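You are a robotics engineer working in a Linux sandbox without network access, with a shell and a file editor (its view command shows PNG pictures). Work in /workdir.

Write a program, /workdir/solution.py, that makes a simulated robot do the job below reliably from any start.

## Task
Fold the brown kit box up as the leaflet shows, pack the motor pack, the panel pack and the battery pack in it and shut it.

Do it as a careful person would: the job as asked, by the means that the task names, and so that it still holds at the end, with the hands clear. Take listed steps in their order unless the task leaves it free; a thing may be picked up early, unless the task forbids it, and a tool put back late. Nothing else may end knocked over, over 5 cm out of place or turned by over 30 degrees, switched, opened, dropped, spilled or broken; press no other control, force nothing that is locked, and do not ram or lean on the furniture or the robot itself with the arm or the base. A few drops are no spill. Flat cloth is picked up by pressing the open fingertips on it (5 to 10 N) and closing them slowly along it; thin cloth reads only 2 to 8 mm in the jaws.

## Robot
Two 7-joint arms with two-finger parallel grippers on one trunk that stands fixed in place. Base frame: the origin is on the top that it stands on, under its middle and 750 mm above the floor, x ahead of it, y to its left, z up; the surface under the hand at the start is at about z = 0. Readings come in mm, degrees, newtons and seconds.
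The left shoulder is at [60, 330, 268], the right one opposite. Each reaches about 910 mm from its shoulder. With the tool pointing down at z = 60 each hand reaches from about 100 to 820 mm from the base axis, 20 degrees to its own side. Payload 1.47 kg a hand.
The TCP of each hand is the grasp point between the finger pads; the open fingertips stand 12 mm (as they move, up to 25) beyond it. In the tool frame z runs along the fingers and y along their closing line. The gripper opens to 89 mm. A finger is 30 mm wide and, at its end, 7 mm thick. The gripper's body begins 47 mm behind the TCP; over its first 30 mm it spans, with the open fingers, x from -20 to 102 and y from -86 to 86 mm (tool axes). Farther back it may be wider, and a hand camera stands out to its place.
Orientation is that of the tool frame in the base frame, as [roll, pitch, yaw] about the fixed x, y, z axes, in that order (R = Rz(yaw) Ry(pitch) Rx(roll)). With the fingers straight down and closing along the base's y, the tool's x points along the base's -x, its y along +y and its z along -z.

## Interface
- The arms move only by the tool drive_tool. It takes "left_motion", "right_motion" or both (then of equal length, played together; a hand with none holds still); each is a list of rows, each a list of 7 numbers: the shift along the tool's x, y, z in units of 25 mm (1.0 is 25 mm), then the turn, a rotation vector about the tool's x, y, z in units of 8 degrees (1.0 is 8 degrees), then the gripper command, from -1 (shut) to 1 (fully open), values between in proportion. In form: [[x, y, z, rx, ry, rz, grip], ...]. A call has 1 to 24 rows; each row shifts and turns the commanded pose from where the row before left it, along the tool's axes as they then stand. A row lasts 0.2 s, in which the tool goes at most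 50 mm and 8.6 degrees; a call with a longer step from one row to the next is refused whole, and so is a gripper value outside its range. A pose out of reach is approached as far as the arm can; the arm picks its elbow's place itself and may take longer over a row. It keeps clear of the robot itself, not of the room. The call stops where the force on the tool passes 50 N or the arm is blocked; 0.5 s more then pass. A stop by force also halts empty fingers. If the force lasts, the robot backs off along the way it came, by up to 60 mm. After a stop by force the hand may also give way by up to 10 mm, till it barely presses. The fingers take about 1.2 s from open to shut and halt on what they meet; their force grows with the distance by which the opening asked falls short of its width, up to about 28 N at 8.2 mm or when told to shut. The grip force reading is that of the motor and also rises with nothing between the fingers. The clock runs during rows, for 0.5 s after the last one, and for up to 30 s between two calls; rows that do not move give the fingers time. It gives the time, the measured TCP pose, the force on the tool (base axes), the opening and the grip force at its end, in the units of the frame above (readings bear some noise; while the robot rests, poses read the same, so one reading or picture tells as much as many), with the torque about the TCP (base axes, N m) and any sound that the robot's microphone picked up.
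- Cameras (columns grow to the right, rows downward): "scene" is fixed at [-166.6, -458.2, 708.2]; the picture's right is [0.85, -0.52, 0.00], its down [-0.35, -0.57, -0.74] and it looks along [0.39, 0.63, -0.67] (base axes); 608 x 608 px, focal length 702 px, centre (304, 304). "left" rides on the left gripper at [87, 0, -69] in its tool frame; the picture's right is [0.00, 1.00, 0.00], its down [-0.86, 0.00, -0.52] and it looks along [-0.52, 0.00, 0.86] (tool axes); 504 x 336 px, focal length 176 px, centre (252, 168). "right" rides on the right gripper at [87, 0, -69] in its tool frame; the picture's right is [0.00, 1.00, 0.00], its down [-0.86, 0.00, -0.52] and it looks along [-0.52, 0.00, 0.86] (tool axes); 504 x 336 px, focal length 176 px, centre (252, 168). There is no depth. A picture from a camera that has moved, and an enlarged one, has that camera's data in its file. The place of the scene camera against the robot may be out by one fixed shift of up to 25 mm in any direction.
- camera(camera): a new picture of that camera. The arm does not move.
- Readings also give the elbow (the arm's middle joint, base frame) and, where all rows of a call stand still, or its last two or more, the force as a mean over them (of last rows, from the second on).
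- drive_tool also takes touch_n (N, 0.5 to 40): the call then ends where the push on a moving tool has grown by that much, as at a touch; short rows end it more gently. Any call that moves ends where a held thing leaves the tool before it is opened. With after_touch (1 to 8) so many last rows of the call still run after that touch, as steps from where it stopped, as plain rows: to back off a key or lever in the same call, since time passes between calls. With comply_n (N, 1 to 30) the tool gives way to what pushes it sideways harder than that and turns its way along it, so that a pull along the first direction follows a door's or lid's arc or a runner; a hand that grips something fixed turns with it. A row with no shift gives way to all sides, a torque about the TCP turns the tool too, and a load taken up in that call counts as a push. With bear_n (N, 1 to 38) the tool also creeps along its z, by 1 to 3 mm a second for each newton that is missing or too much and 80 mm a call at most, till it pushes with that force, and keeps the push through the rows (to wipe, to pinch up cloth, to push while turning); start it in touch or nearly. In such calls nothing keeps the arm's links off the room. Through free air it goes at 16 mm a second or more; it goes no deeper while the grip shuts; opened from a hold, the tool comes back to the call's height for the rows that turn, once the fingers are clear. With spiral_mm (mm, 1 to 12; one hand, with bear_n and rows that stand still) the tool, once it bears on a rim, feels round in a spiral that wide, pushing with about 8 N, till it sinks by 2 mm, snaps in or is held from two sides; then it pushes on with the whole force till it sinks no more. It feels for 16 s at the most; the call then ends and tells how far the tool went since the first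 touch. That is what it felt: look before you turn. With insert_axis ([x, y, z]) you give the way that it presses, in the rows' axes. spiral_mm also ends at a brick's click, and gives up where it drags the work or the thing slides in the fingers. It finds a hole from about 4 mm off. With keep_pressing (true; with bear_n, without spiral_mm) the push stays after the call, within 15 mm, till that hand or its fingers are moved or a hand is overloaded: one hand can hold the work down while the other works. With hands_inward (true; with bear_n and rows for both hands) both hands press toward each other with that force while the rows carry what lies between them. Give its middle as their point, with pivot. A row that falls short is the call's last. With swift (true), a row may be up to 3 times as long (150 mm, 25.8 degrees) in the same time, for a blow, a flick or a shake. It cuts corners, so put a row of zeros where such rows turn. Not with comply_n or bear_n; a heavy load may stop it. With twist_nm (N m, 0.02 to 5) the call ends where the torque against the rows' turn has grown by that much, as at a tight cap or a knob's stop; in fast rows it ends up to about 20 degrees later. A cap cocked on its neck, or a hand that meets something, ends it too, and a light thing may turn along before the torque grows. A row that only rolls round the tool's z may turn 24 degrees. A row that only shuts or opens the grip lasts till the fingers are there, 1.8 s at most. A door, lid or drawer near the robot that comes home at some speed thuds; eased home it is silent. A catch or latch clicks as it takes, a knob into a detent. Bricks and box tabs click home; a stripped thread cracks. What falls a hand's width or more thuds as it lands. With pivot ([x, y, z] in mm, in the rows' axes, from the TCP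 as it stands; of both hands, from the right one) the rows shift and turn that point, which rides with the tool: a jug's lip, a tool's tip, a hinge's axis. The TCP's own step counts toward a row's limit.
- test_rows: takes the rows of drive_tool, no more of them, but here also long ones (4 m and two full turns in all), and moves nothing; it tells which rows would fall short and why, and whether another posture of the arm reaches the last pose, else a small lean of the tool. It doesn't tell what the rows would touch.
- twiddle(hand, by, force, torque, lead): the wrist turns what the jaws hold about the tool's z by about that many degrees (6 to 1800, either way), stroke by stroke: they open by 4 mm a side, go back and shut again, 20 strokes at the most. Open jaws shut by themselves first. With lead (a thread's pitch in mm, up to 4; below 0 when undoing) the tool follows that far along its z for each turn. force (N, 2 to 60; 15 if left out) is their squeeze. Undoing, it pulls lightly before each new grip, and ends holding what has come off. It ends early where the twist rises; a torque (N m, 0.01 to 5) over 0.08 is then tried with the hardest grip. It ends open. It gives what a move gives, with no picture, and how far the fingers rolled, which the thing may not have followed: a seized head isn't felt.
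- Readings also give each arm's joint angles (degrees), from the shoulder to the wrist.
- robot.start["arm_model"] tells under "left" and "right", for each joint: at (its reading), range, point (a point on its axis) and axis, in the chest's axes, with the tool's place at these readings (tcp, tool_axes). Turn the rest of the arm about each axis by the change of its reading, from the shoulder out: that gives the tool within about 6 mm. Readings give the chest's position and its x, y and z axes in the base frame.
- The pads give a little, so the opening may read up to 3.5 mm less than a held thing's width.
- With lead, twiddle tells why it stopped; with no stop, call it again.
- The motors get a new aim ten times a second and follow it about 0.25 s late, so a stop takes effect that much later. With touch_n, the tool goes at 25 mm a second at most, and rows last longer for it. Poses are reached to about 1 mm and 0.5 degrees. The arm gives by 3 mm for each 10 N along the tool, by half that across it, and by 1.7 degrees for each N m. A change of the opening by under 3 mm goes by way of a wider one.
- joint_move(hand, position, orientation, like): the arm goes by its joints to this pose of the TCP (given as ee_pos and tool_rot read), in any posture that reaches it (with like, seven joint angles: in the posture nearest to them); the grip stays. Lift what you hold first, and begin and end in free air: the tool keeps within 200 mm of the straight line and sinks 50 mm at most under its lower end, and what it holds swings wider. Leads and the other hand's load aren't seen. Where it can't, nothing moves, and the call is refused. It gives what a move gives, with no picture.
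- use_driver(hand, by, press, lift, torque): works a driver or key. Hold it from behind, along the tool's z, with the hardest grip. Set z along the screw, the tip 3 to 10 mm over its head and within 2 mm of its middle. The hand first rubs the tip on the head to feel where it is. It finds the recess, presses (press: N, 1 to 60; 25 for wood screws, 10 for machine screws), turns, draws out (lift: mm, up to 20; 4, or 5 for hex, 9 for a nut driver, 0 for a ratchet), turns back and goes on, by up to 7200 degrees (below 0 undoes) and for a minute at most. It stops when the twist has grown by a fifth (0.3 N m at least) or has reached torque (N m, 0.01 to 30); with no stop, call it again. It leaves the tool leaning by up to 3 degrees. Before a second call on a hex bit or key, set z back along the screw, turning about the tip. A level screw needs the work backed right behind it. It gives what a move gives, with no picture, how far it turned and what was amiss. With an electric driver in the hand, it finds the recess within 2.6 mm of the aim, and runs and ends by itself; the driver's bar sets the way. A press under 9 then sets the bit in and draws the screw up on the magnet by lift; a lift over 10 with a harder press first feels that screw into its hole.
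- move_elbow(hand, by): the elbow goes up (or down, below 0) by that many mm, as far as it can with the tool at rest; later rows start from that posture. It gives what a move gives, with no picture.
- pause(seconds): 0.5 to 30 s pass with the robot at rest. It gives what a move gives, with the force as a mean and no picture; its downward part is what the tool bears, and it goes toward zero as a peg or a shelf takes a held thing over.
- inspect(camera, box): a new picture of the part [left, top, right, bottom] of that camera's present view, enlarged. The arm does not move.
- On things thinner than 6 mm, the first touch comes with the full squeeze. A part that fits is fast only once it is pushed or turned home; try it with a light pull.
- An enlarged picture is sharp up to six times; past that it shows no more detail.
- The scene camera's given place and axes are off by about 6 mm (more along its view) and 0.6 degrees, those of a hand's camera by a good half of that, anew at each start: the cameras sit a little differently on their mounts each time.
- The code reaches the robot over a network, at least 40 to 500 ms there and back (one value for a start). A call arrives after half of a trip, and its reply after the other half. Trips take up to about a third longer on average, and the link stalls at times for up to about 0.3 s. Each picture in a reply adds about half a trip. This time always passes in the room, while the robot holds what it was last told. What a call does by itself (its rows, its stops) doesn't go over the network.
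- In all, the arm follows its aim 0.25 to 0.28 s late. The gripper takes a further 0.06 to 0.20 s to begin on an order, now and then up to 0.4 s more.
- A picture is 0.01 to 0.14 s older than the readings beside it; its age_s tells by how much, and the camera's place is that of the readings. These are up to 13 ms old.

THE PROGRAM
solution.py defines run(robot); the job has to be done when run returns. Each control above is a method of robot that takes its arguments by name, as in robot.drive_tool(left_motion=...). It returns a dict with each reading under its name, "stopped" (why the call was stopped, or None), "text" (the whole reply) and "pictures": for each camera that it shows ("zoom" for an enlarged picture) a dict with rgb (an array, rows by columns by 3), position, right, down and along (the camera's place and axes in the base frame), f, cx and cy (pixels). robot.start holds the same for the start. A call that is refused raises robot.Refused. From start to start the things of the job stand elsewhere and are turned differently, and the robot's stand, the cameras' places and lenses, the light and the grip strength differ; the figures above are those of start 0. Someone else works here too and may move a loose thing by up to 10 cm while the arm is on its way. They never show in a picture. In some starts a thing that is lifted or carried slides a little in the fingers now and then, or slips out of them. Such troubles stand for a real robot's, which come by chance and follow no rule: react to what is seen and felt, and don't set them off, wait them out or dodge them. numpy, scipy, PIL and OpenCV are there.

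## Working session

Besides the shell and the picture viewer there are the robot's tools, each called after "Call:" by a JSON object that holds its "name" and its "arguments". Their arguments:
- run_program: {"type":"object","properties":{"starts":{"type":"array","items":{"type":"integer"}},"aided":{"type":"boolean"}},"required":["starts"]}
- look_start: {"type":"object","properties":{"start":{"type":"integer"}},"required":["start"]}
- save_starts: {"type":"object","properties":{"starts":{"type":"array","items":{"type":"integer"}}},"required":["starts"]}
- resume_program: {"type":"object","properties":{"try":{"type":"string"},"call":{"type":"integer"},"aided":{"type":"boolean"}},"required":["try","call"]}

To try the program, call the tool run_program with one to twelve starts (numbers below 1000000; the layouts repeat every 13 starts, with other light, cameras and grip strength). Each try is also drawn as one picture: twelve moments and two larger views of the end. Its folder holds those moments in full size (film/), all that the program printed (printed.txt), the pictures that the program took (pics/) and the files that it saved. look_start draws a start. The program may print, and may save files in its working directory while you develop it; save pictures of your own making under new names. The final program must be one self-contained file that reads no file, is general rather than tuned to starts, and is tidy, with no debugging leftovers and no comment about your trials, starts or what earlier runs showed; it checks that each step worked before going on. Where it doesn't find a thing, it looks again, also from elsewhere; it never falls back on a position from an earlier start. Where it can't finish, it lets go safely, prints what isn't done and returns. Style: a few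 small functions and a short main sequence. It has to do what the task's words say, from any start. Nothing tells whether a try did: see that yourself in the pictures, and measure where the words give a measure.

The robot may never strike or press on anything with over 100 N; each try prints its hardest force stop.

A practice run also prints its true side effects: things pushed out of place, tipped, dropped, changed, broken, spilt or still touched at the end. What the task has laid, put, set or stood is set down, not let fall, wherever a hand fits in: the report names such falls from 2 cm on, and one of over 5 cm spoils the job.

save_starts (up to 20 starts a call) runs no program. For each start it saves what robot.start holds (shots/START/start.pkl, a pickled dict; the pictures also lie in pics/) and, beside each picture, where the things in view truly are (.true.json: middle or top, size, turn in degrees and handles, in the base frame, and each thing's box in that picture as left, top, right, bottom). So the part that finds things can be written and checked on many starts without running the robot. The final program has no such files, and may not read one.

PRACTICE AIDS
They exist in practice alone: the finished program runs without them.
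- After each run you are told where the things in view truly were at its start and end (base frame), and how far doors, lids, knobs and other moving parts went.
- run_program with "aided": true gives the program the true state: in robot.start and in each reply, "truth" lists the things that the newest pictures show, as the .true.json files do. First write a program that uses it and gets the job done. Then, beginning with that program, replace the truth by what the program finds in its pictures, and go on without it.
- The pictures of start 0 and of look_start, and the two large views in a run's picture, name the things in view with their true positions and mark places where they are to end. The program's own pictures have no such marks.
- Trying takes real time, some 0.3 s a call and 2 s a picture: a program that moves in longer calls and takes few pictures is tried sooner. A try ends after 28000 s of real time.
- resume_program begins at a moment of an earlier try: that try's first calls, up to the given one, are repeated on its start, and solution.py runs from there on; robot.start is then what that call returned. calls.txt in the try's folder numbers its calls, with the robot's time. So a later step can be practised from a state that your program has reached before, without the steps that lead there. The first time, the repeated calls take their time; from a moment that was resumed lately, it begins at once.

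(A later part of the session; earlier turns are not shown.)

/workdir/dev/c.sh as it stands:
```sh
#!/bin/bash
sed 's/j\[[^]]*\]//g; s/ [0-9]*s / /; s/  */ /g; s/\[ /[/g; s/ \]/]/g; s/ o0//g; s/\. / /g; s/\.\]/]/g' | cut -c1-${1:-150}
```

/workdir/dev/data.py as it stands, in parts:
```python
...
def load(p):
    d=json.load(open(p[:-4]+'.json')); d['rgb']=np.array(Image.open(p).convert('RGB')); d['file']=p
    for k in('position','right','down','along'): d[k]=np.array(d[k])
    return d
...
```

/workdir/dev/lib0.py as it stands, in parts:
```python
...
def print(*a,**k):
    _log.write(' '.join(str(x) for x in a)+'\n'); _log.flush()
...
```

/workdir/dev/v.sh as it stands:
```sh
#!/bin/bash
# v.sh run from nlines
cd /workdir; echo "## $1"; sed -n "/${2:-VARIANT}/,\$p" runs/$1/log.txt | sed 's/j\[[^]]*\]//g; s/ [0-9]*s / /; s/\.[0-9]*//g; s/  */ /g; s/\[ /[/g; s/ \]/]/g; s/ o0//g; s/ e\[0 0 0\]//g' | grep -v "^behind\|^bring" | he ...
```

```bash
cd /workdir && for s in 76 65 70; do n=$(grep -n "==== pack_box" runs/068_start$s/log.txt | cut -d: -f1); echo "# $s"; sed -n "$((n+1)),$((n+22))p" runs/068_start$s/log.txt | dev/c.sh 170; done; echo; n=$(grep -n "==== pack_box" runs/067_start57/log.txt | cut -d: -f1);  sed -n "$((n+1)),$((n+24))p" runs/067_start57/log.txt | dev/c.sh 170
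```

```text
# 76
state bw=38 fbe=93 ffe=90 fs=90 fwg=92 flap=43 fw=89 iw=93 nbe=91 nfe=90 ns=89 nwg=94 wt=86 box[1 0 2] 0
bring [0.9 1 0] 0.07031004337653712
 see look True err[-1.4 2.4] -0.0 moved [-0.5 2.4] 
braced F[39.1 -98.3 38.9] e[0 0 0] F[0 -1 0] box[1 -2 2] 0
behind N[54.5 256.6 106] e[-0.5 0.5 0.5] F[1 0 2] flap=54 box[1 -3 2] 0
upright N[51.5 80.9 171.9] e[0 0 0] F[1 1 0] F[38.8 -98.6 39] e[-0.3 -0.2 0.1] F[0 0 0] flap=51 lid=8 box[1 -3 2] 1
over N[54.1 48.5 102.6] e[1.7 0.8 2.4] F[1 1 4] F[38.7 -98.8 39] e[-0.4 -0.4 0.1] F[0 -1 0] bw=91 flap=43 lid=48 box[1 -3 2] 0
F gone N[53.6 48.3 102.2] e[1.2 0.6 2] F[1 0 2] F[46.6 -129.5 136.8] e[0 0 0] F[1 0 1] box[0 -3 2] 0
154 N[53.7 43.1 94.1] e[1.3 0.2 1.6] F[0 0 2] F[44.6 -87.2 134.9] e[0 0 0] F[0 0 1] lid=60 box[0 -3 2] 0
154 55 N[53.6 42.8 93.2] e[0 0 0] F[-1 0 0] F[45.6 -85.6 118.3] e[0 0 0] F[1 -1 0] flap=57 lid=63 box[0 -3 2] 0
154 80 N[52 42.8 92.7] e[0 0 0] F[1 0 1] F[45.2 -76.8 108.4] e[0 0 0] F[1 -1 1] bw=86 flap=61 lid=72 box[0 2 2] 1
155 106 N[53.2 42.4 91.6] e[0.8 0.1 0] F[-1 1 1] F[44.7 -70.2 102.7] e[-0.3 -0.6 -0.3] F[0 -2 0] fbe=90 lid=76 box[0 8 2] 0
160 108 N[52.6 38 88.1] e[0 0 0] F[0 0 0] F[45.1 -70.5 91.3] e[0 0 0] F[1 -1 1] flap=53 lid=81 box[0 9 2] 0
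164 105 N[52.3 36.5 85] e[0 0 0] F[-1 0 0] F[44.2 -73.4 82.8] e[0 0 0] F[-1 0 0] flap=49 box[0 10 2] 0
167 99 N[52.4 33.9 82.7] e[0 0 0] F[2 -1 1] F[45 -77.1 75.9] e[0 0 0] F[0 0 1] bw=89 lid=84 box[0 10 2] 0
F off N[52.3 34 83.1] e[-0.1 0.1 0.4] F[0 1 2] F[44.9 -123 110.6] e[0 0 0] F[0 0 -1] flap=43 box[0 10 2] 0
177 N[52.9 29 79.2] e[0.3 0.3 3.5] F[-1 0 9] flap=26 lid=87 box[0 10 2] 0
 see look_round True err[-0.8 1.4] 0.1 moved [-0.8 11] bw=52/90 lid=49/50 flap=29/31
AGAIN shut_lid
state bw=90 fbe=89 ffe=90 fs=90 fwg=92 flap=31 fw=89 iw=93 lid=50 nbe=90 nfe=90 ns=89 nwg=94 wt=86 box[1 -1 2] -0
bring [2.2 -12.4 0] -0.11824003907119618
 see look True err[-1.4 2.2] 0.3 moved [-0.6 0.8] 
# 65
state bw=36 fbe=94 ffe=90 fs=90 fwg=93 flap=42 fw=90 iw=97 nbe=95 nfe=90 ns=89 nwg=95 wt=82 box[0 -1 2] -0
bring [0.2 -0.2 0] -0.21383619466598702
 see look True err[-0.7 2.3] 0.1 moved [-0.5 1.1] 
braced F[42.4 -97.2 39.6] e[0 0 0] F[1 0 0] box[1 -1 2] 1
behind N[54.2 256 106.6] e[-0.9 -0.1 1.1] F[0 1 2] flap=56 box[2 -2 2] 1
upright N[51.6 80.1 173.3] e[0 0 0] F[1 1 1] F[42.4 -97.3 39.5] e[-0.1 -0.1 -0.1] F[0 0 0] flap=48 lid=7 box[1 -2 2] 1
over N[53 48 100.4] e[0.7 0.3 0.2] F[1 2 3] F[42.2 -97.5 39.5] e[-0.3 -0.3 -0.1] F[0 -1 1] bw=91 flap=42 lid=51 box[1 -2 2] 1
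F gone N[52.9 47.6 100.6] e[0.5 -0.1 0.4] F[1 1 3] F[45.2 -131.6 135.5] e[0 0 0] F[-1 -1 1] box[1 -3 2] -0
154 N[52.9 42.6 93.2] e[0.6 -0.3 0.7] F[0 0 3] F[44.7 -86.3 133.5] e[0 0 0] F[-1 1 -1] lid=61 box[1 -3 2] -0
154 55 N[52.6 42.6 92.4] e[0 0 0] F[-1 1 -1] F[44.6 -85.7 117.8] e[0 0 0] F[1 0 1] flap=51 lid=65 box[0 -2 2] -0
154 80 N[53.1 42.7 92.7] e[0 0 0] F[0 1 0] F[45 -78.1 109.5] e[0 0 0] F[-1 -1 1] bw=88 lid=70 box[0 4 2] 1
155 106 N[52.1 43.2 91.9] e[0 0 0] F[1 0 0] F[45 -69.3 102.9] e[0 0 0] F[-1 -1 1] lid=76 box[-1 9 2] 1
160 108 N[51.9 40 87.5] e[0 0 0] F[-1 1 0] F[45 -72.1 92.2] e[0 0 0] F[0 1 1] flap=47 lid=80 box[-1 10 2] 1
164 105 N[51.8 35.7 85.3] e[0 0 0] F[0 0 0] F[45.2 -73.7 82.3] e[0 0 0] F[0 0 1] lid=84 box[-1 10 2] 1
167 99 N[53.4 34.7 83.1] e[0 0 0] F[-1 -1 -1] F[45.2 -75.7 76.7] e[0 0 0] F[0 -1 0] box[-1 10 2] 1
F off N[53.4 34.7 83.5] e[0 0 0.4] F[0 0 2] F[44.4 -121 112.4] e[0 0 0] F[0 0 -1] flap=42 nbe=92 box[-1 10 2] 1
177 N[52.1 27.1 79.3] e[-0.4 -1.6 3.6] F[-1 0 9] flap=25 lid=86 box[-1 10 2] 1
 see look_round True err[-0.7 0.9] -0.3 moved [-1.4 10.6] bw=52/51 lid=49/50 flap=30/30
AGAIN shut_lid
state bw=51 fbe=90 ffe=90 fs=90 fwg=93 flap=30 fw=90 iw=97 lid=50 nbe=89 nfe=90 ns=89 nwg=95 wt=82 box[1 -1 2] 0
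bring [2 -11.9 0] -0.6824621084294051
 see look True err[-1.1 1.6] -0.2 moved [-0.4 0.7] 
# 70
state bw=38 fbe=92 ffe=90 fs=90 fwg=92 flap=44 fw=89 iw=96 nbe=95 nfe=90 ns=90 nwg=94 wt=83 box[-1 0 2] -0
bring [2.4 -2.3 0] -0.41698326342179826
 see look True err[0.6 1.6] 0.4 moved [0 1.2] 
braced F[41.6 -96.4 41.4] e[0 0 0] F[1 -1 1] box[-1 -1 2] 1
behind N[54.5 255.2 107.2] e[-0.5 -0.9 1.7] F[2 2 3] flap=56 box[3 2 2] -2
upright N[50.9 80.8 173.3] e[0 0 0] F[-1 -1 0] F[40.9 -96.7 41.2] e[-0.7 -0.3 -0.2] F[0 -1 0] flap=47 lid=8 box[4 3 2] -3
over N[53.2 46.9 100.8] e[0.8 -0.8 0.6] F[-1 2 3] F[40.8 -96.7 41.3] e[-0.8 -0.3 -0.1] F[0 -1 0] bw=91 flap=43 lid=51 box[4 3 2] -3
F gone N[53.4 47.1 100.7] e[1 -0.6 0.5] F[0 1 2] F[44.4 -132.7 133.5] e[0 0 0] F[0 -1 0] box[4 3 2] -3
154 N[53.8 42.9 93.2] e[1.4 0.1 0.7] F[-1 0 3] F[45.2 -84.7 134.1] e[0 0 0] F[0 0 -1] lid=62 box[4 2 2] -3
154 55 N[53.9 42.6 92.9] e[0 0 0] F[-1 0 0] F[45.5 -85.4 117.7] e[0 0 0] F[-1 -1 1] flap=51 box[5 2 2] -3
154 80 N[52.3 42.4 93.1] e[0 0 0] F[0 1 0] F[44.5 -78.5 111.5] e[0 0 0] F[0 0 1] flap=54 lid=68 box[3 7 2] -2
155 106 N[52.7 42.7 90.6] e[0 0 0] F[-1 0 1] F[45.6 -69.9 102.1] e[0 0 0] F[0 -1 1] bw=86 lid=77 box[3 10 2] -1
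160 108 N[50.8 38.7 88.3] e[0 0 0] F[0 0 0] F[45 -71.2 91.7] e[0 0 0] F[0 0 1] lid=81 box[3 11 2] -1
164 105 N[53 36.5 85.5] e[0 0 0] F[0 1 0] F[45 -73.2 82.8] e[0 0 0] F[0 0 1] flap=51 box[3 12 2] -1
167 99 N[52.8 34.2 82.7] e[0 0 0] F[0 1 0] F[44.8 -76.9 76] e[0 0 0] F[0 1 1] bw=90 flap=48 lid=84 box[3 12 2] -1
F off N[52.6 34.3 83.4] e[-0.2 0.1 0.7] F[0 0 2] F[44.1 -122.5 111.4] e[0 0 0] F[-1 0 0] flap=44 nbe=90 box[3 12 2] -1
177 N[52.2 28.1 79.4] e[-0.3 -0.6 3.7] F[-2 3 9] flap=27 lid=86 box[3 12 2] -1
 see look_round True err[1.5 4.8] -0.1 BIGERR moved [4.7 15.3] bw=54/90 lid=46/49 flap=32/31
AGAIN shut_lid
state bw=90 fbe=90 ffe=90 fs=90 fwg=92 flap=31 fw=89 iw=96 lid=49 nbe=89 nfe=90 ns=89 nwg=94 wt=83 box[-2 -5 2] 0
bring [-1.8 -18.9 0] 1.1338470036067463
 see look True err[2 2.3] 0.2 moved [0.5 -2.5] 

state bw=33 fbe=93 ffe=90 fs=90 fwg=95 flap=58 fw=89 iw=91 nbe=92 nfe=90 ns=90 nwg=94 wt=88 box[0 -1 2] -0
bring [1.6 -0 0] -0.23648705704226813
 see look True err[-0.3 2.2] 0.1 moved [-0.7 1.2] 
braced F[42.5 -98.1 40.6] e[0 0 0] F[1 1 1] box[0 -2 2] -0
behind N[55.2 258.6 106.1] e[0 0 0] F[0 1 0] box[0 -2 2] -0
upright N[51.5 81.1 173.1] e[0 0 0] F[1 0 0] F[42 -98.2 40.8] e[-0.5 -0.1 0.2] F[0 -1 1] lid=7 box[0 -2 2] -0
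over N[53.5 48.3 101.1] e[1.1 0.6 0.9] F[0 1 3] F[42 -98.4 40.8] e[-0.5 -0.3 0.2] F[0 -2 0] bw=91 lid=50 box[0 -2 2] -0
F gone N[53.4 48.5 100.6] e[1 0.8 0.4] F[1 0 3] F[42.8 -132.1 137] e[0 0 0] F[0 0 0] box[0 -2 2] -0
154 N[53.4 43.8 93] e[1 1 0.5] F[-1 0 3] F[45.8 -87.3 132.9] e[0 0 0] F[-1 1 0] lid=62 box[0 -3 2] -0
154 55 N[53.5 43.8 92.3] e[0 0 0] F[0 0 1] F[45.3 -85.4 117.4] e[0 0 0] F[-1 0 1] flap=61 box[0 -3 2] -0
154 80 N[52.8 42 93.5] e[0 0 0] F[1 1 0] F[44.7 -78.7 109.8] e[-0.3 -0.4 -0] F[0 -2 1] flap=82 lid=64 box[-1 -2 2] -0
155 102 N[52.5 42.4 92.1] e[0.1 -0 0.5] F[-1 6 3] F[44.6 -72.1 101.3] e[-0.4 -0.9 -2.1] F[1 -5 0] bw=86 flap=100 lid=70 box[-1 -2 2] -0
160 104 N[52.4 38.7 88.8] e[-0.1 -0.4 0.6] F[-1 6 8] F[44.3 -74.8 88.9] e[-0.7 -2 -3.2] F[0 -6 -1] flap=103 lid=75 box[-1 -2 2] -1
164 101 N[52.6 36.4 86.4] e[0.1 0.1 1] F[0 5 8] F[44.3 -76.1 79.8] e[-0.7 -0.8 -3.4] F[0 -6 -1] lid=79 box[-1 -1 2] -1
168 95 N[52.8 33.4 85.2] e[0.3 -0.5 2.5] F[-1 5 9] F[44 -77.4 74.2] e[-1 0.9 -0.1] F[-2 -6 7] fbe=89 box[-1 -1 2] -1
F off N[52.5 32.6 83.5] e[-0 -1.3 0.8] F[0 2 4] F[45.2 -121.6 106.7] e[0 0 0] F[0 0 1] flap=92 lid=84 box[-1 -1 2] -1
177 N[52.3 28.1 76.5] e[-0.3 -1.1 0.1] F[1 -2 2] flap=87 lid=93 box[-1 -2 2] -1
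free N[53.5 26.6 155.6] e[0 0 0] F[0 1 0] box[-1 -2 2] -1
 see look True err[0.2 2.6] 0.1 moved [-0.5 0.3] bw=89/87 lid=88/93 flap=86/86
home N[19.4 -34.4 72.8] e[0 0 0] F[1 0 2] box[0 -3 2] -0
 see look_round True err[0.2 -2.2] 0.1 moved [0.1 -4.7] bw=84/88 lid=89/94 flap=86/86
==== shut_lid done, calls 531
state bw=88 fbe=89 ffe=90 fs=90 fwg=95 flap=86 fw=89 iw=91 lid=94 nbe=89 nfe=90 ns=90 nwg=94 wt=88 box[0 2 2] -0
```

```bash
cd /workdir && for s in 76 65 70 72; do echo "# $s"; dev/v.sh 068_start$s '==== fold_flap' 12; done; cat dev/rig.py
```

```text
# 76
## 068_start76
==== fold_flap done, calls 364
state fbe=93 ffe=90 fs=90 fwg=92 flap=56 fw=89 iw=92 nbe=91 nfe=90 ns=89 nwg=94 wt=87 box[0 -1 2] -0
 see look True err[-0 0] -0 moved [-0 -0] 
hold F[-38 -27 27] e[1 3 5] F[0 0 14] box[1 1 2] 0
 see look True err[-0 0] 0 moved [1 1] 
pinched N[64 252 38] e[1 -0 0] F[-1 -3 1] o3 flap=89 box[0 -1 2] -0
lifted N[61 43 222] e[-2 2 -1] F[3 1 -4] o3 F[-40 -27 28] e[1 4 6] F[-2 -1 18] bw=89 flap=11 lid=7 box[-1 1 5] 1 t2
let go N[61 218 210] F[0 1 -1] o50 bw=39 flap=43 lid=0 box[-1 3 2] 1
 see look_round True err[-0 -0] -0 moved [-1 2] bw=36/39 lid=4/0 flap=40/43
==== back_wall done, calls 393
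state bw=39 fbe=93 ffe=90 fs=90 fwg=92 flap=43 fw=89 iw=92 nbe=91 nfe=90 ns=89 nwg=94 wt=87 box[1 1 2] 0
 see look True err[-0 -1] -0 moved [0 -1] 
# 65
## 068_start65
==== fold_flap done, calls 357
state fbe=94 ffe=90 fs=90 fwg=96 flap=57 fw=89 iw=95 nbe=95 nfe=90 ns=89 nwg=95 wt=84 box[1 0 6] -0 t3
 see look True err[-1 0] 0 moved [-0 0] 
hold F[-39 -25 29] e[-0 2 5] F[-2 0 13] box[1 1 6] 1 t3
 see look True err[-5 -2] -2 BIGERR moved [-4 -1] 
pinched N[66 255 38] e[2 3 0] F[4 7 2] o3 fwg=93 flap=90 box[6 0 6] 2 t3
lifted N[64 42 221] e[1 1 -2] F[4 1 -6] o3 F[-33 -25 31] e[-0 2 7] F[-3 -3 20] bw=91 flap=10 lid=7 box[7 1 9] 1 t4
let go N[63 220 211] F[0 -1 0] o50 bw=39 flap=42 lid=1 box[6 3 6] 2 t3
 see look_round True err[-0 0] -0 moved [5 3] bw=32/38 lid=3/-0 flap=40/42
==== back_wall done, calls 385
state bw=38 fbe=94 ffe=90 fs=90 fwg=93 flap=42 fw=89 iw=96 nbe=95 nfe=90 ns=89 nwg=95 wt=84 box[0 0 6] 0 t3
 see look True err[0 1] 0 moved [0 1] 
# 70
## 068_start70
==== fold_flap done, calls 363
state fbe=93 ffe=90 fs=90 fwg=92 flap=58 fw=89 iw=94 nbe=95 nfe=90 ns=90 nwg=94 wt=85 box[0 0 2] 0
 see look True err[0 -0] -0 moved [0 -0] 
hold F[-40 -26 27] e[-0 3 5] F[-2 -2 13] box[0 1 2] 0
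 see look True err[1 -0] -0 moved [1 0] 
pinched N[64 253 37] e[1 0 -0] F[0 -2 1] o3 flap=89 box[-2 0 2] 0
lifted N[64 42 223] e[1 1 -0] F[0 1 -6] o3 F[-40 -26 29] e[0 4 7] F[0 -1 19] bw=88 flap=10 lid=7 box[-2 2 5] -1 t3
let go N[65 219 210] F[0 1 0] o50 bw=38 flap=44 lid=1 box[-2 3 2] 0
 see look_round True err[0 -0] -0 moved [-1 2] bw=35/38 lid=5/0 flap=41/44
==== back_wall done, calls 391
state bw=38 fbe=92 ffe=90 fs=90 fwg=92 flap=44 fw=89 iw=94 nbe=95 nfe=90 ns=90 nwg=94 wt=85 box[0 1 2] 0
 see look True err[2 -1] 0 moved [2 -0] 
# 72
## 068_start72
==== fold_flap done, calls 354
state fbe=94 ffe=90 fs=90 fwg=91 flap=59 fw=89 iw=91 nbe=92 nfe=90 ns=90 nwg=93 wt=88 box[0 2 2] -0
 see look True err[1 -1] -0 moved [0 0] 
hold F[-39 -27 26] e[-0 4 5] F[-1 -1 14] box[-1 1 2] -0
 see look True err[0 -1] 0 moved [-0 0] 
pinched N[64 253 37] e[1 0 -0] F[2 5 3] o3 flap=91 box[0 1 2] 0
lifted N[63 42 223] e[0 1 -0] F[1 2 -7] o3 F[-38 -26 29] e[-0 5 7] F[-2 -1 20] bw=89 flap=10 lid=7 box[-1 2 6] 0 t3
let go N[63 218 211] F[0 0 -1] o50 bw=39 flap=44 lid=1 box[0 3 2] 0
 see look_round True err[0 -0] -0 moved [0 2] bw=38/39 lid=2/0 flap=44/44
==== back_wall done, calls 385
state bw=39 fbe=94 ffe=90 fs=90 fwg=91 flap=44 fw=89 iw=91 nbe=92 nfe=90 ns=89 nwg=93 wt=88 box[-1 0 2] -0
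 see look True err[1 -1] -0 moved [0 -1] 
import re
from contextlib import suppress

import cv2
import numpy as np
from scipy.spatial.transform import Rotation

X, Y, Z = np.eye(3)
WIDE = 89.0                      # the jaws' full opening


class Failed(Exception):
    """A step did not work and cannot be put right."""


def vec(*v):
    return np.array(v, float)


def unit(v):
    return np.asarray(v, float) / np.linalg.norm(v)


def turn(axis, degrees):
    return Rotation.from_rotvec(unit(axis) * np.radians(degrees)).as_matrix()


def sin(degrees):
    return np.sin(np.radians(degrees))


def cos(degrees):
    return np.cos(np.radians(degrees))


def tool(camera_side, lean_x=0, lean_y=0, spin=0):
    """Tool axes: fingers down, the wrist leaning toward +x and +y by these angles."""
    z = -unit([np.tan(np.radians(lean_x)), np.tan(np.radians(lean_y)), 1])
    x = turn(Z, spin) @ camera_side
    x = unit(x - z * (x @ z))
    return np.stack([x, np.cross(z, x), z], 1)


def tip_length(opening):
    """How far the fingertips stand beyond the TCP; they swing on 55 mm links."""
    return np.sqrt(55 ** 2 - (opening / 2 - 9) ** 2) - 29.9


def at_tip(point, axes, opening, side=None, out=0.0):
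    """The pose that puts the middle between the fingertips on a point; with side, the
    inner edge of the fingertip on that side (or the place `out` mm behind that edge)."""
    tcp = point - axes[:, 2] * tip_length(opening)
    if side is not None:
        tcp = tcp - axes[:, 1] * np.sign(axes[:, 1] @ side) * (opening / 2 + out)
    return tcp, axes, opening


def between(a, b, step=40.0, rows=1):
    """Evenly spaced poses from a (left out) to b, each within a row's limits."""
    swing = Rotation.from_matrix(a[1].T @ b[1]).as_rotvec()
    n = int(max(rows, np.ceil(np.linalg.norm(b[0] - a[0]) / step), np.ceil(np.degrees(np.linalg.norm(swing)) / 8.4)))
    return [(a[0] + (b[0] - a[0]) * t, a[1] @ Rotation.from_rotvec(swing * t).as_matrix(), b[2])
            for t in np.arange(1, n + 1) / n]


def shifted(pose, by, opening=None):
    return pose[0] + by, pose[1], pose[2] if opening is None else opening


class Frame:
    """A frame on the table; y may be mirrored."""

    def __init__(self, x=0.0, y=0.0, yaw=0.0, mirror=1):
        self.origin, self.yaw, self.mirror = vec(x, y, 0), yaw, mirror
        self.flip = np.diag([1.0, mirror, 1.0])
        self.axes = turn(Z, yaw) @ self.flip

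    def out(self, pose):
        return self.origin + self.axes @ pose[0], self.axes @ pose[1] @ self.flip, pose[2]

    def into(self, pose):
        return self.axes.T @ (pose[0] - self.origin), self.axes.T @ pose[1] @ self.flip, pose[2]


class Rig:
    """The two arms. Poses are (TCP, tool axes, opening) in self.frame."""

    def __init__(self, robot):
        self.robot, self.reply, self.frame = robot, robot.start, Frame()
        self.side, self.carrying, self.clicks = {'N': 'left', 'F': 'right'}, False, 0
        self.aim = {side: self.read(side) for side in ('left', 'right')}
        self.cameras, self.clutter, self.angle = {}, np.zeros((0, 3)), dict.fromkeys(PANELS, 0.0)

    def read(self, side):
        axes = Rotation.from_euler('xyz', self.reply[side + '_tool_rot'], degrees=True).as_matrix()
        return vec(*self.reply[side + '_ee_pos']), axes, self.reply[side + '_opening']

    def pose(self, hand):
        return self.frame.into(self.read(self.side[hand]))

    def goal(self, hand):
        return self.frame.into(self.aim[self.side[hand]])

    def force(self, hand):
        return self.frame.axes.T @ vec(*self.reply[self.side[hand] + '_contact_force'])

    def joints(self, hand):
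        return vec(*self.reply[self.side[hand] + '_joint angles'])

    def rows(self, side, path):
        rows, (p, r, _) = [], self.aim[side]
        for q, s, opening in path:
            swing = np.degrees(Rotation.from_matrix(r.T @ s).as_rotvec())
            grip = np.clip(2 * opening / WIDE - 1, -1, 1)
            rows.append([float(v) for v in (*(r.T @ (q - p) / 25), *(swing / 8), grip)])
            p, r = q, s
        return rows

    def move(self, step=40.0, options=None, **routes):
        """Takes each named hand through its poses; two hands keep in step. False if stopped."""
        here = {hand: self.goal(hand) for hand in routes}
        paths = {self.side[hand]: [] for hand in routes}
        for i in range(max(map(len, routes.values()))):
            there = {hand: route[min(i, len(route) - 1)] for hand, route in routes.items()}
            n = max(len(between(here[hand], there[hand], step)) for hand in routes)
            for hand in routes:
                paths[self.side[hand]] += map(self.frame.out, between(here[hand], there[hand], step, n))
            here = there
        while any(paths.values()):
            motions = {side + '_motion': self.rows(side, path[:24]) for side, path in paths.items()}
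            wanted = {side: paths.get(side, [aim] * max(map(len, paths.values()))) for side, aim in self.aim.items()}
            self.reply = self.robot.drive_tool(**motions, **(options or {}))
            stopped = self.reply['stopped']
            self.clicks += sum(heard.count('click') for heard in re.findall(r'heard: (.*)', self.reply['text']))
            short = [float(mm) for mm in re.findall(r'short by ([\d.]+) mm', self.reply['text'])]
            for side, path in paths.items():
                self.aim[side] = path[:24][-1]
                if stopped or options or np.linalg.norm(self.reply[side + '_contact_force']) < 2:
                    self.aim[side] = self.read(side)[:2] + self.aim[side][2:]
            if stopped:
                self.aim = {side: self.read(side)[:2] + aim[2:] for side, aim in self.aim.items()}
            if max(short, default=0) > 6:
                raise Failed('a pose was out of reach')
            if stopped and 'left the tool' in stopped and not self.carrying:
                row = int(re.search(r'row (\d+)', stopped).group(1))
                paths = {side: between(self.aim[side], path[row - 1], rows=3) + path[row:] for side, path in wanted.items()}
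            elif stopped and (not options or 'as was asked' not in stopped):
                raise Failed(stopped)
            elif stopped:
                return False
            else:
                paths = {side: path[24:] for side, path in paths.items()}
        return True

    def press(self, hand, by):
        """Shifts the aim of a hand that is in touch with something."""
        pose = shifted(self.goal(hand), by)
        self.move(**{hand: [pose]})
        self.aim[self.side[hand]] = self.frame.out(pose)

    def swing(self, hand, pose, like=None):
        """Goes by the joints, in the posture nearest to `like`."""
        side = self.side[hand]
        p, r, _ = self.frame.out(pose)
        self.reply = self.robot.joint_move(
            hand=side, position=p.tolist(), orientation=Rotation.from_matrix(r).as_euler('xyz', degrees=True).tolist(),
            **({'like': list(like)} if like is not None else {}))
        self.aim[side] = self.read(side)[:2] + self.aim[side][2:]
        if self.reply['stopped']:
            raise Failed(self.reply['stopped'])
```

```bash
cd /workdir && cat dev/base.py; cat dev/dbg.py
```

```text
PARK, PARK_JOINTS = (290, 330, 330), (60, -50, -40, 130, -30, 90, 45)
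LOOK_JOINTS = (62, -5, 12, 125, -5, 45, -10)


def up(pose, height):
    return shifted(pose, Z * height)


def jaws(pose, opening):
    return pose[0], pose[1], opening


def about(pose, point, axis, degrees):
    swing = turn(axis, degrees)
    return point + swing @ (pose[0] - point), swing @ pose[1], pose[2]


def poke(point, normal, axes):
    """The pose in which the shut fingers touch a panel at a point; normal points at them."""
    half = axes[:, :2] @ (vec(15, 7) * np.clip(5 * normal @ axes[:, :2], -1, 1))
    return at_tip(point + half, axes, 0)


def bench(rig, point, axes, opening=0):
    """A pose given in the (mirrored) base frame, in the box's frame."""
    return rig.frame.into(Frame(mirror=rig.frame.mirror).out(at_tip(vec(*point), axes, opening)))


def spot(rig, x, y, yaw):
    return Frame(x, y * rig.frame.mirror, yaw * rig.frame.mirror, rig.frame.mirror)


def wrap(degrees):
    return (degrees + 180) % 360 - 180


def azimuth(v):
    return np.degrees(np.arctan2(v[1], v[0]))


def arm_base(rig, hand):
    return rig.frame.axes.T @ (vec(60, 330 if rig.side[hand] == 'left' else -330, 0) - rig.frame.origin)


def route(rig, hand, pose):
    """Poses that swing round the arm's base to a pose, and never turn the camera past that base."""
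    base, ahead = arm_base(rig, hand), azimuth(rig.frame.axes.T @ X)

    def polar(p, r, _):
        bearing = wrap(azimuth(p - base) - ahead) + ahead
        camera = wrap(azimuth(r[:, 0] - r[:, 2] * r[2, 0] / r[2, 2]) - bearing) + bearing
        return vec(bearing, np.hypot(*(p - base)[:2]), p[2], camera, *np.degrees(np.arctan(r[:2, 2] / r[2, 2])))
    a, b = polar(*rig.goal(hand)), polar(*pose)
    n = int(max(abs(b - a)[[0, 3]]) // 25) + 1
    return [(base + vec(r * cos(bearing), r * sin(bearing), z), tool(X, lean_x, lean_y, camera), pose[2])
            for bearing, r, z, camera, lean_x, lean_y in np.linspace(a, b, n + 1)[1:]]


def travel(rig, hand, pose):
    rig.move(**{hand: route(rig, hand, pose)})


def approach(rig, hand, pose, clear=60, then=()):
    """Sets the jaws, goes over the pose and comes straight down on it."""
    here = jaws(rig.goal(hand), pose[2])
    rig.move(**{hand: [here, *route(rig, hand, up(pose, max(clear, here[0][2] - pose[0][2]))), pose, *then]})


def hover(rig, hand, pose, height):
    """Stops over a pose, to see that the box has stayed where it was."""
    approach(rig, hand, up(pose, height), 0)
    look(rig)


def lean_on(rig, hand, way, force, stiffness):
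    """Pushes that way till the push is that hard."""
    for _ in range(7):
        push = -rig.force(hand) @ way
        if push > force - 1.5:
            st(rig, 'lean', hand, 1)
            return
        step = max(1, (force - push) / stiffness)
        rig.press(hand, way * step)
        stiffness = np.clip((-rig.force(hand) @ way - push) / step, 2.2, 6)
    if -rig.force(hand) @ way < force / 2:
        raise Failed('the card gives way')


def hold(rig, hand, point, axes, force=23, against=0 * Z):
    """Presses the card down with the shut fingertips, braced against a coming push."""
    pose = at_tip(vec(*point), axes, 0)
    hover(rig, hand, pose, 62)
    rig.move(**{hand: [up(pose, 13)]})
    if rig.move(options={'touch_n': 3}, **{hand: [up(pose, -6)]}):
        raise Failed('there is nothing to hold down')
    for _ in range(7):
        wrong = rig.force(hand) - force * (Z + 0.3 * against)
        if abs(wrong).max() < 2.5:
            break
        rig.press(hand, wrong / vec(2.8, 2.8, 4.5))
    st(rig, 'hold', hand, 1)


def let_go(rig, hand, height=90):
    """Takes the load off without dragging the card, and rises."""
    here = jaws(rig.pose(hand), rig.goal(hand)[2])
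    rig.move(**{hand: [here, up(here, 3), up(here, 25), up(here, height)]})


def pinch(rig, hand, point, axes, opening=50, clear=70, layers=1):
    pose = at_tip(vec(*point), axes, 0)
    hover(rig, hand, jaws(pose, opening), clear)
    rig.move(**{hand: [jaws(pose, opening), pose, pose, pose]})
    st(rig, 'pinched', hand, 1)
    check_card(rig, hand, layers)


def check_card(rig, hand, layers=1):
    if not 3 * layers - 2 < rig.pose(hand)[2] < 3 * layers + 5:
        raise Failed('the jaws missed the card')


def unpinch(rig, hand, opening=40, height=80):
    pose = jaws(rig.goal(hand), opening)
    rig.move(**{hand: [pose, pose, up(pose, height)]})


def go_home(rig):
    """N out of the way; F over the box, where its camera sees all of it."""
    homes = {'N': (bench(rig, PARK, tool(X), WIDE), PARK_JOINTS),
             'F': (bench(rig, (np.clip(rig.frame.origin[0], 130, 190), 70, 220), tool(Y, 0, -18), WIDE), LOOK_JOINTS)}
    if (rig.frame.axes @ (rig.goal('F')[0] - rig.goal('N')[0]))[0] > 30:
        rig.move(F=[up(rig.goal('F'), max(0, 160 - rig.goal('F')[0][2]))])
        make_room(rig)
    for hand, (home, joints) in homes.items():
        here = rig.goal(hand)
        if np.linalg.norm(here[0] - home[0]) > 20 or abs(here[1] - home[1]).max() > 0.2:
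            here = up(here, max(0, home[0][2] - 100 - here[0][2]))
            rig.move(**{hand: [here]})
            travel(rig, hand, home)
        st(rig, 'home', hand, 1)
        if abs(rig.joints(hand) - joints).max() > 30:
            rig.swing(hand, home, joints)
            st(rig, 'reset', hand, 1)


def make_room(rig):
    travel(rig, 'F', bench(rig, (275, -230, 230), tool(X), WIDE))


def back_off(rig):
    """Eases off whatever the hands hold or press, and lifts them clear."""
    rig.carrying = False
    for hand in 'NF':
        here = rig.pose(hand)
        if here[0][2] < 200:
            loose = jaws(here, min(WIDE, here[2] + 12))
            for pose in (loose, shifted(loose, -20 * here[1][:, 2]), shifted(loose, -80 * here[1][:, 2])):
                with suppress(Failed):
                    rig.move(step=10, **{hand: [pose, pose]})


class Panel:
    """A panel that lies flat; the pad of the outer finger lifts it by its free edge."""

    def __init__(self, rig, hand, name, hinge, out, length, camera, lean=(0, 0)):
        self.rig, self.hand, self.hinge, self.out, self.length = rig, hand, hinge, out, length
        self.angle, self.high, self.off = rig.angle[name], 0, 0
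        self.axes = lambda outward: tool(camera, *(outward * out[:2] + lean))

    def go(self, *poses, **more):
        self.rig.move(**{self.hand: list(poses)}, **more)

    def point(self, angle, r):
        return self.hinge + self.out * (r * cos(angle) + 1.5 * sin(angle)) + Z * (r * sin(angle) - 1.5 * cos(angle))

    def edge(self, angle, inward=0, down=0, opening=45):
        return at_tip(self.point(angle, self.length) - self.out * inward - Z * down, self.axes(5), opening, self.out)

    def face(self, angle, opening=24):
        return at_tip(self.point(angle, self.length - 11), self.axes(15), opening, self.out)

    def catch(self):
        """Presses the pad against the edge, just over the table. Gives how far it aims past the edge; 0 if there is none."""
        rig, hand, edge = self.rig, self.hand, self.edge
        corner = 15 * abs(self.axes(5)[2, 0])
        approach(rig, hand, edge(0, -8, -corner - 8), 50, [edge(0, -8, -corner - 3), edge(0, -8, 2 - corner)])
        st(rig, 'table', hand, 1)
        self.high = max(rig.pose(hand)[0][2] - edge(0)[0][2], corner - 0.4)
        for down in (0, 1):
            self.go(edge(0, -8, down - self.high), edge(0, 7, down - self.high), step=4)
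            st(rig, 'swept', hand)
            if rig.force(hand) @ self.out > 2.5 + down:
                lean_on(rig, hand, -self.out, 14.5, 2.2)
                self.settle(0, 1.5)
                log('  high %.1f off %.1f more %.1f' % (self.high, self.off, (edge(0)[0] - rig.goal(hand)[0]) @ self.out))
                return (edge(0)[0] - rig.goal(hand)[0]) @ self.out
            log('no edge')
            self.go(edge(0, 5, -self.high - 5), edge(0, -8, -self.high - 5))
        return 0

    def settle(self, angle, give):
        """Corrects the crease's place by where the pad has met the edge."""
        self.off = (self.edge(angle)[0] - self.rig.pose(self.hand)[0]) @ self.out - give
        self.hinge = self.hinge - self.out * self.off

    def crack(self, past):
        """Lifts the edge by friction till the crease gives and the panel stays off the table."""
        edge, high = self.edge, self.high
        for angles in (range(6, 31, 6), (36, 42)):
            self.go(*[edge(a, past, -high) for a in angles])
            st(self.rig, 'first', self.hand)
            if self.rig.force(self.hand) @ self.out < 4:
                raise Failed('the edge slipped off the pad')
            if (edge(angles[-1])[0] - self.rig.pose(self.hand)[0]) @ self.out > 1:
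                break
        self.settle(angles[-1], 3)
        log('  off %.1f' % self.off)
        self.go(edge(angles[-1], -2), edge(15, -4, -high), edge(10, -5, -high), edge(10, -5, min(7, self.length * sin(10)) - high))
        st(self.rig, 'released', self.hand)

    def fold(self, top=162, force=0):
        """Folds it well past upright, since it springs back about half the way."""
        if self.angle > 25:
            approach(self.rig, self.hand, self.edge(12, -3, 3, 80))
        elif past := self.catch():
            self.crack(past)
        self.go(*[self.edge(a, 2.5, np.interp(a, [12, 30, 50, 80], [7 - self.high, 7, 7, 11]), 45 if a < 55 else 34) for a in np.arange(12, 81, 6)],
                *[self.face(a) for a in [*range(90, top, 8), top, top]])
        st(self.rig, 'folded', self.hand, 1)
        if force:
            lean_on(self.rig, self.hand, -Z, force, 2.6)
        self.go(*[self.face(a) for a in range(top - 12, 70, -12)], self.face(70, 40), up(self.face(70, 40), 70))
        st(self.rig, 'left', self.hand)


def fold_ear(rig, hand, side, end, axes, start=None, z=14):
    """Sweeps an ear round till it lies along its side wall; axes gives the tool's axes at an angle."""
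    def at(angle, off=0):
        along, normal = vec(-side * sin(angle), end * cos(angle), 0), vec(side * cos(angle), end * sin(angle), 0)
        return poke(vec(side * 98, end * 68.2, z) + along * np.interp(angle, [20, 60], [30, 38]) + normal * (1.5 + off),
                    normal, axes(angle))
    start = start or [at(0, 18)]
    approach(rig, hand, start[0], 55)
    rig.move(step=10, **{hand: [*start, at(0)]})
    st(rig, 'beside', hand, 1)
    rig.move(**{hand: [at(a) for a in [*range(10, 61, 10), *range(72, 150, 12), 152, 152]]})
    st(rig, 'ear in', hand, 1)
    rig.move(**{hand: [*[at(a) for a in range(135, 55, -15)], up(at(60), 55)]})
    st(rig, 'ear out', hand)
import json
np.set_printoptions(precision=1, suppress=True, linewidth=220)
_log=open('log.txt','w'); _looks=open('looks.jsonl','w')
def log(*a):
    _log.write(' '.join(str(x) for x in a)+'\n'); _log.flush()
_seen={}; _last=['']
def truth(rig):
    T={t['name'].replace('brown kit box ',''):t for t in rig.robot.truth}; _seen.update(T); return T
def true_angles(rig,T):
    m=1 if cos(_seen['brown kit box']['yaw'])>0 else -1; A={}
    for n,t in T.items():
        if 'now' in t:
            w=n.replace('lid wing','wing').replace('lid flap','flap').split()
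            if w[0] in('left','right'): w[0]='far' if (w[0]=='right')==(m>0) else 'near'
            A[' '.join(w)]=t['now']
    return A
def angles(rig):
    T=truth(rig); m=rig.frame.mirror
    if 'brown kit box' not in _seen: return ''
    A=true_angles(rig,_seen); old=getattr(rig,'_A',{}); rig._A={**old}
    s=''
    for n,a in sorted(A.items()):
        if abs(a-old.get(n,0))>2.5:
            s+=f" {''.join(x[0] for x in n.split()) if ' ' in n else n}{'g' if 'wing' in n else ''}={a:.0f}"; rig._A[n]=a
    if 'brown kit box' in T:
        t=T['brown kit box']; c=rig.frame.axes.T@(vec(*t['centre'])-rig.frame.origin); dy=wrap(t['yaw']-rig.frame.yaw-(180 if m<0 else 0))
        s+=f" box{np.round(c).astype(int)} {dy*m:.0f}"+(f" t{t['tilt']}" if t['tilt'] else '')
    return s
def st(rig,tag,hands='NF',j=False):
    if tag=='home' and j==1 and rig.pose(hands)[0][2]>200: return
    s=''
    if tag=='state': rig._A={}
    for h in hands:
        p=rig.pose(h); s+=f" {h}{p[0]} e{p[0]-rig.goal(h)[0]} F{np.round(rig.force(h)).astype(int)} o{p[2]:.0f}"
        if j: s+=f" j{np.round(rig.joints(h)).astype(int)}"
    log(tag,f"{rig.reply['time']:.0f}s",s,angles(rig))
def record(rig,tag,pics,**more):
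    import inspect
    truth(rig)
    _looks.write(json.dumps(dict(tag=tag,by=[f.function for f in inspect.stack()[3:8]],time=rig.reply['time'],mirror=rig.frame.mirror,truth=_seen,
        pics={k:[float(v) for v in p['position']] for k,p in pics.items()},**more))+'\n'); _looks.flush()
class Count:
    def __init__(s,r,n=0): s.r=r; s.n=n; s.start=r.start; s.Refused=r.Refused; s.truth=r.start.get('truth',[])
    def __getattr__(s,k):
        f=getattr(s.r,k)
        def g(**a):
            s.n+=1
            r=f(**a); s.truth=r.get('truth',[]); _seen.update({t['name'].replace('brown kit box ',''):t for t in s.truth})
            for l in r.get('text','').split('\n') if k not in('camera','inspect','test_rows') else []:
                if l and not l.startswith(('stops so','time','left_','right_','chest','left joints','right joints','head pan')) and 'changed by as much' not in l: log('   !',s.n,l.replace('; the commanded pose is now the measured one','')[:200])
            return r
        return g
_init=Rig.__init__
Rig.__init__=lambda s,r:_init(s,Count(r))
```

```bash
cd /workdir && cat dev/kin.py dev/x2.py dev/x3.py dev/bx.sh; python3 - <<'E'
import pickle,glob
s=pickle.load(open(sorted(glob.glob('shots/*/start.pkl'))[0],'rb'))
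for j in s['arm_model']['left']['joints'] if 'joints' in s['arm_model']['left'] else s['arm_model']['left']: print(j if isinstance(j,str) else j['range'])
E
grep -h "^pinched N" runs/068_start76/log.txt | tail -4 | cut -c1-200
```

```text
import numpy as np, pickle
from scipy.spatial.transform import Rotation as Rot
S=pickle.load(open('/workdir/shots/0/start.pkl','rb'))
def rv(a,t):
    K=np.array([[0,-a[2],a[1]],[a[2],0,-a[0]],[-a[1],a[0],0]]); return np.eye(3)+np.sin(t)*K+(1-np.cos(t))*K@K
class Arm:
    def __init__(s,h):
        m=S['arm_model'][h]; s.at=np.radians(m['at']); s.rng=np.radians(m['range']); o=np.array([0,0,268.])
        s.pt=np.array(m['point'])+o; s.ax=np.array(m['axis']); s.ax/=np.linalg.norm(s.ax,axis=1)[:,None]; s.tcp=np.array(m['tcp'])+o; s.R0=np.array(m['tool_axes']).T
    def fk(s,q):
        R=np.eye(3); t=np.zeros(3); P=[];Ax=[]
        for i in range(7):
            P.append(R@s.pt[i]+t); Ax.append(R@s.ax[i])
            r=rv(s.ax[i],q[i]-s.at[i]); t=t+R@(s.pt[i]-r@s.pt[i]); R=R@r
        return R@s.tcp+t,R@s.R0,np.array(P),np.array(Ax)
    def ik(s,p,R,q0,it=80):
        q=np.array(q0,float)
        for k in range(it):
            x,Q,P,Ax=s.fk(q); e=np.r_[(p-x)/300,Rot.from_matrix(R@Q.T).as_rotvec()]
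            if np.linalg.norm(e)<1e-3: return q
            J=np.r_[np.cross(Ax,x-P).T/300,Ax.T]
            d=J.T@np.linalg.solve(J@J.T+1e-3*np.eye(6),e); d*=min(1,0.4/np.abs(d).max())
            q=np.clip(q+d,s.rng[:,0],s.rng[:,1])
        return None

def setup(robot):
    rig=Rig(robot); truth(rig)
    for c in('left','right'): rig.robot.camera(camera=c)
    t=_seen['brown kit box']; m=1 if cos(t['yaw'])>0 else -1
    rig.frame=Frame(t['centre'][0],t['centre'][1],wrap(t['yaw']-(180 if m<0 else 0)),m)
    rig.side={'N':'left','F':'right'} if m>0 else {'N':'right','F':'left'}
    rig.angle.update(true_angles(rig,_seen)); st(rig,'state',j=1)
    return rig
def pic(rig,tag,*cams):
    from PIL import Image
    for c in cams:
        if c=='zoom':
            p=rig.robot.start['pictures']['scene'] if 'scene' in rig.robot.start['pictures'] else None
            if not hasattr(rig,'sc'): rig.sc=rig.robot.camera(camera='scene')['pictures']['scene']
            p=rig.sc; d=rig.frame.origin+Z*80-p['position']; u=p['cx']+p['f']*(d@p['right'])/(d@p['along']); v=p['cy']+p['f']*(d@p['down'])/(d@p['along']); k=p['f']*190/(d@p['along'])
            r=rig.robot.inspect(camera='scene',box=[int(np.clip(x,0,608)) for x in(u-k,v-k,u+k,v+k)])['pictures']['zoom']
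        else: r=rig.robot.camera(camera=rig.side[c])['pictures'][rig.side[c]]
        Image.fromarray(r['rgb']).save(f'p_{tag}_{c}.png')
    for n in('lid','flap','back wall'): log('     ',n,_seen[n].get('now'),rig.frame.axes.T@(vec(*_seen[n]['centre'])-rig.frame.origin))
def look(rig,expected=None): pass
def run(robot):
    rig=Rig(robot); find_blank(rig)
    rig.frame=spot(rig,*PACKING); rig.spoil=False
    for lid in (0,50):
        rig.angle['lid']=lid; log('-----'); attempt(rig,swing_lid); attempt(rig,tuck_flap); attempt(rig,let_go,'N',80); go_home(rig)
#!/bin/bash
cd /workdir; dev/mk.sh dev/rig.py dev/dbg.py dev/see.py dev/base.py dev/look.py dev/tray.py dev/lid.py dev/packs.py dev/main.py dev/dbg2.py dev/x2.py ${1:-dev/x3.py}
at
range
point
axis
slides
tcp
tool_axes
```

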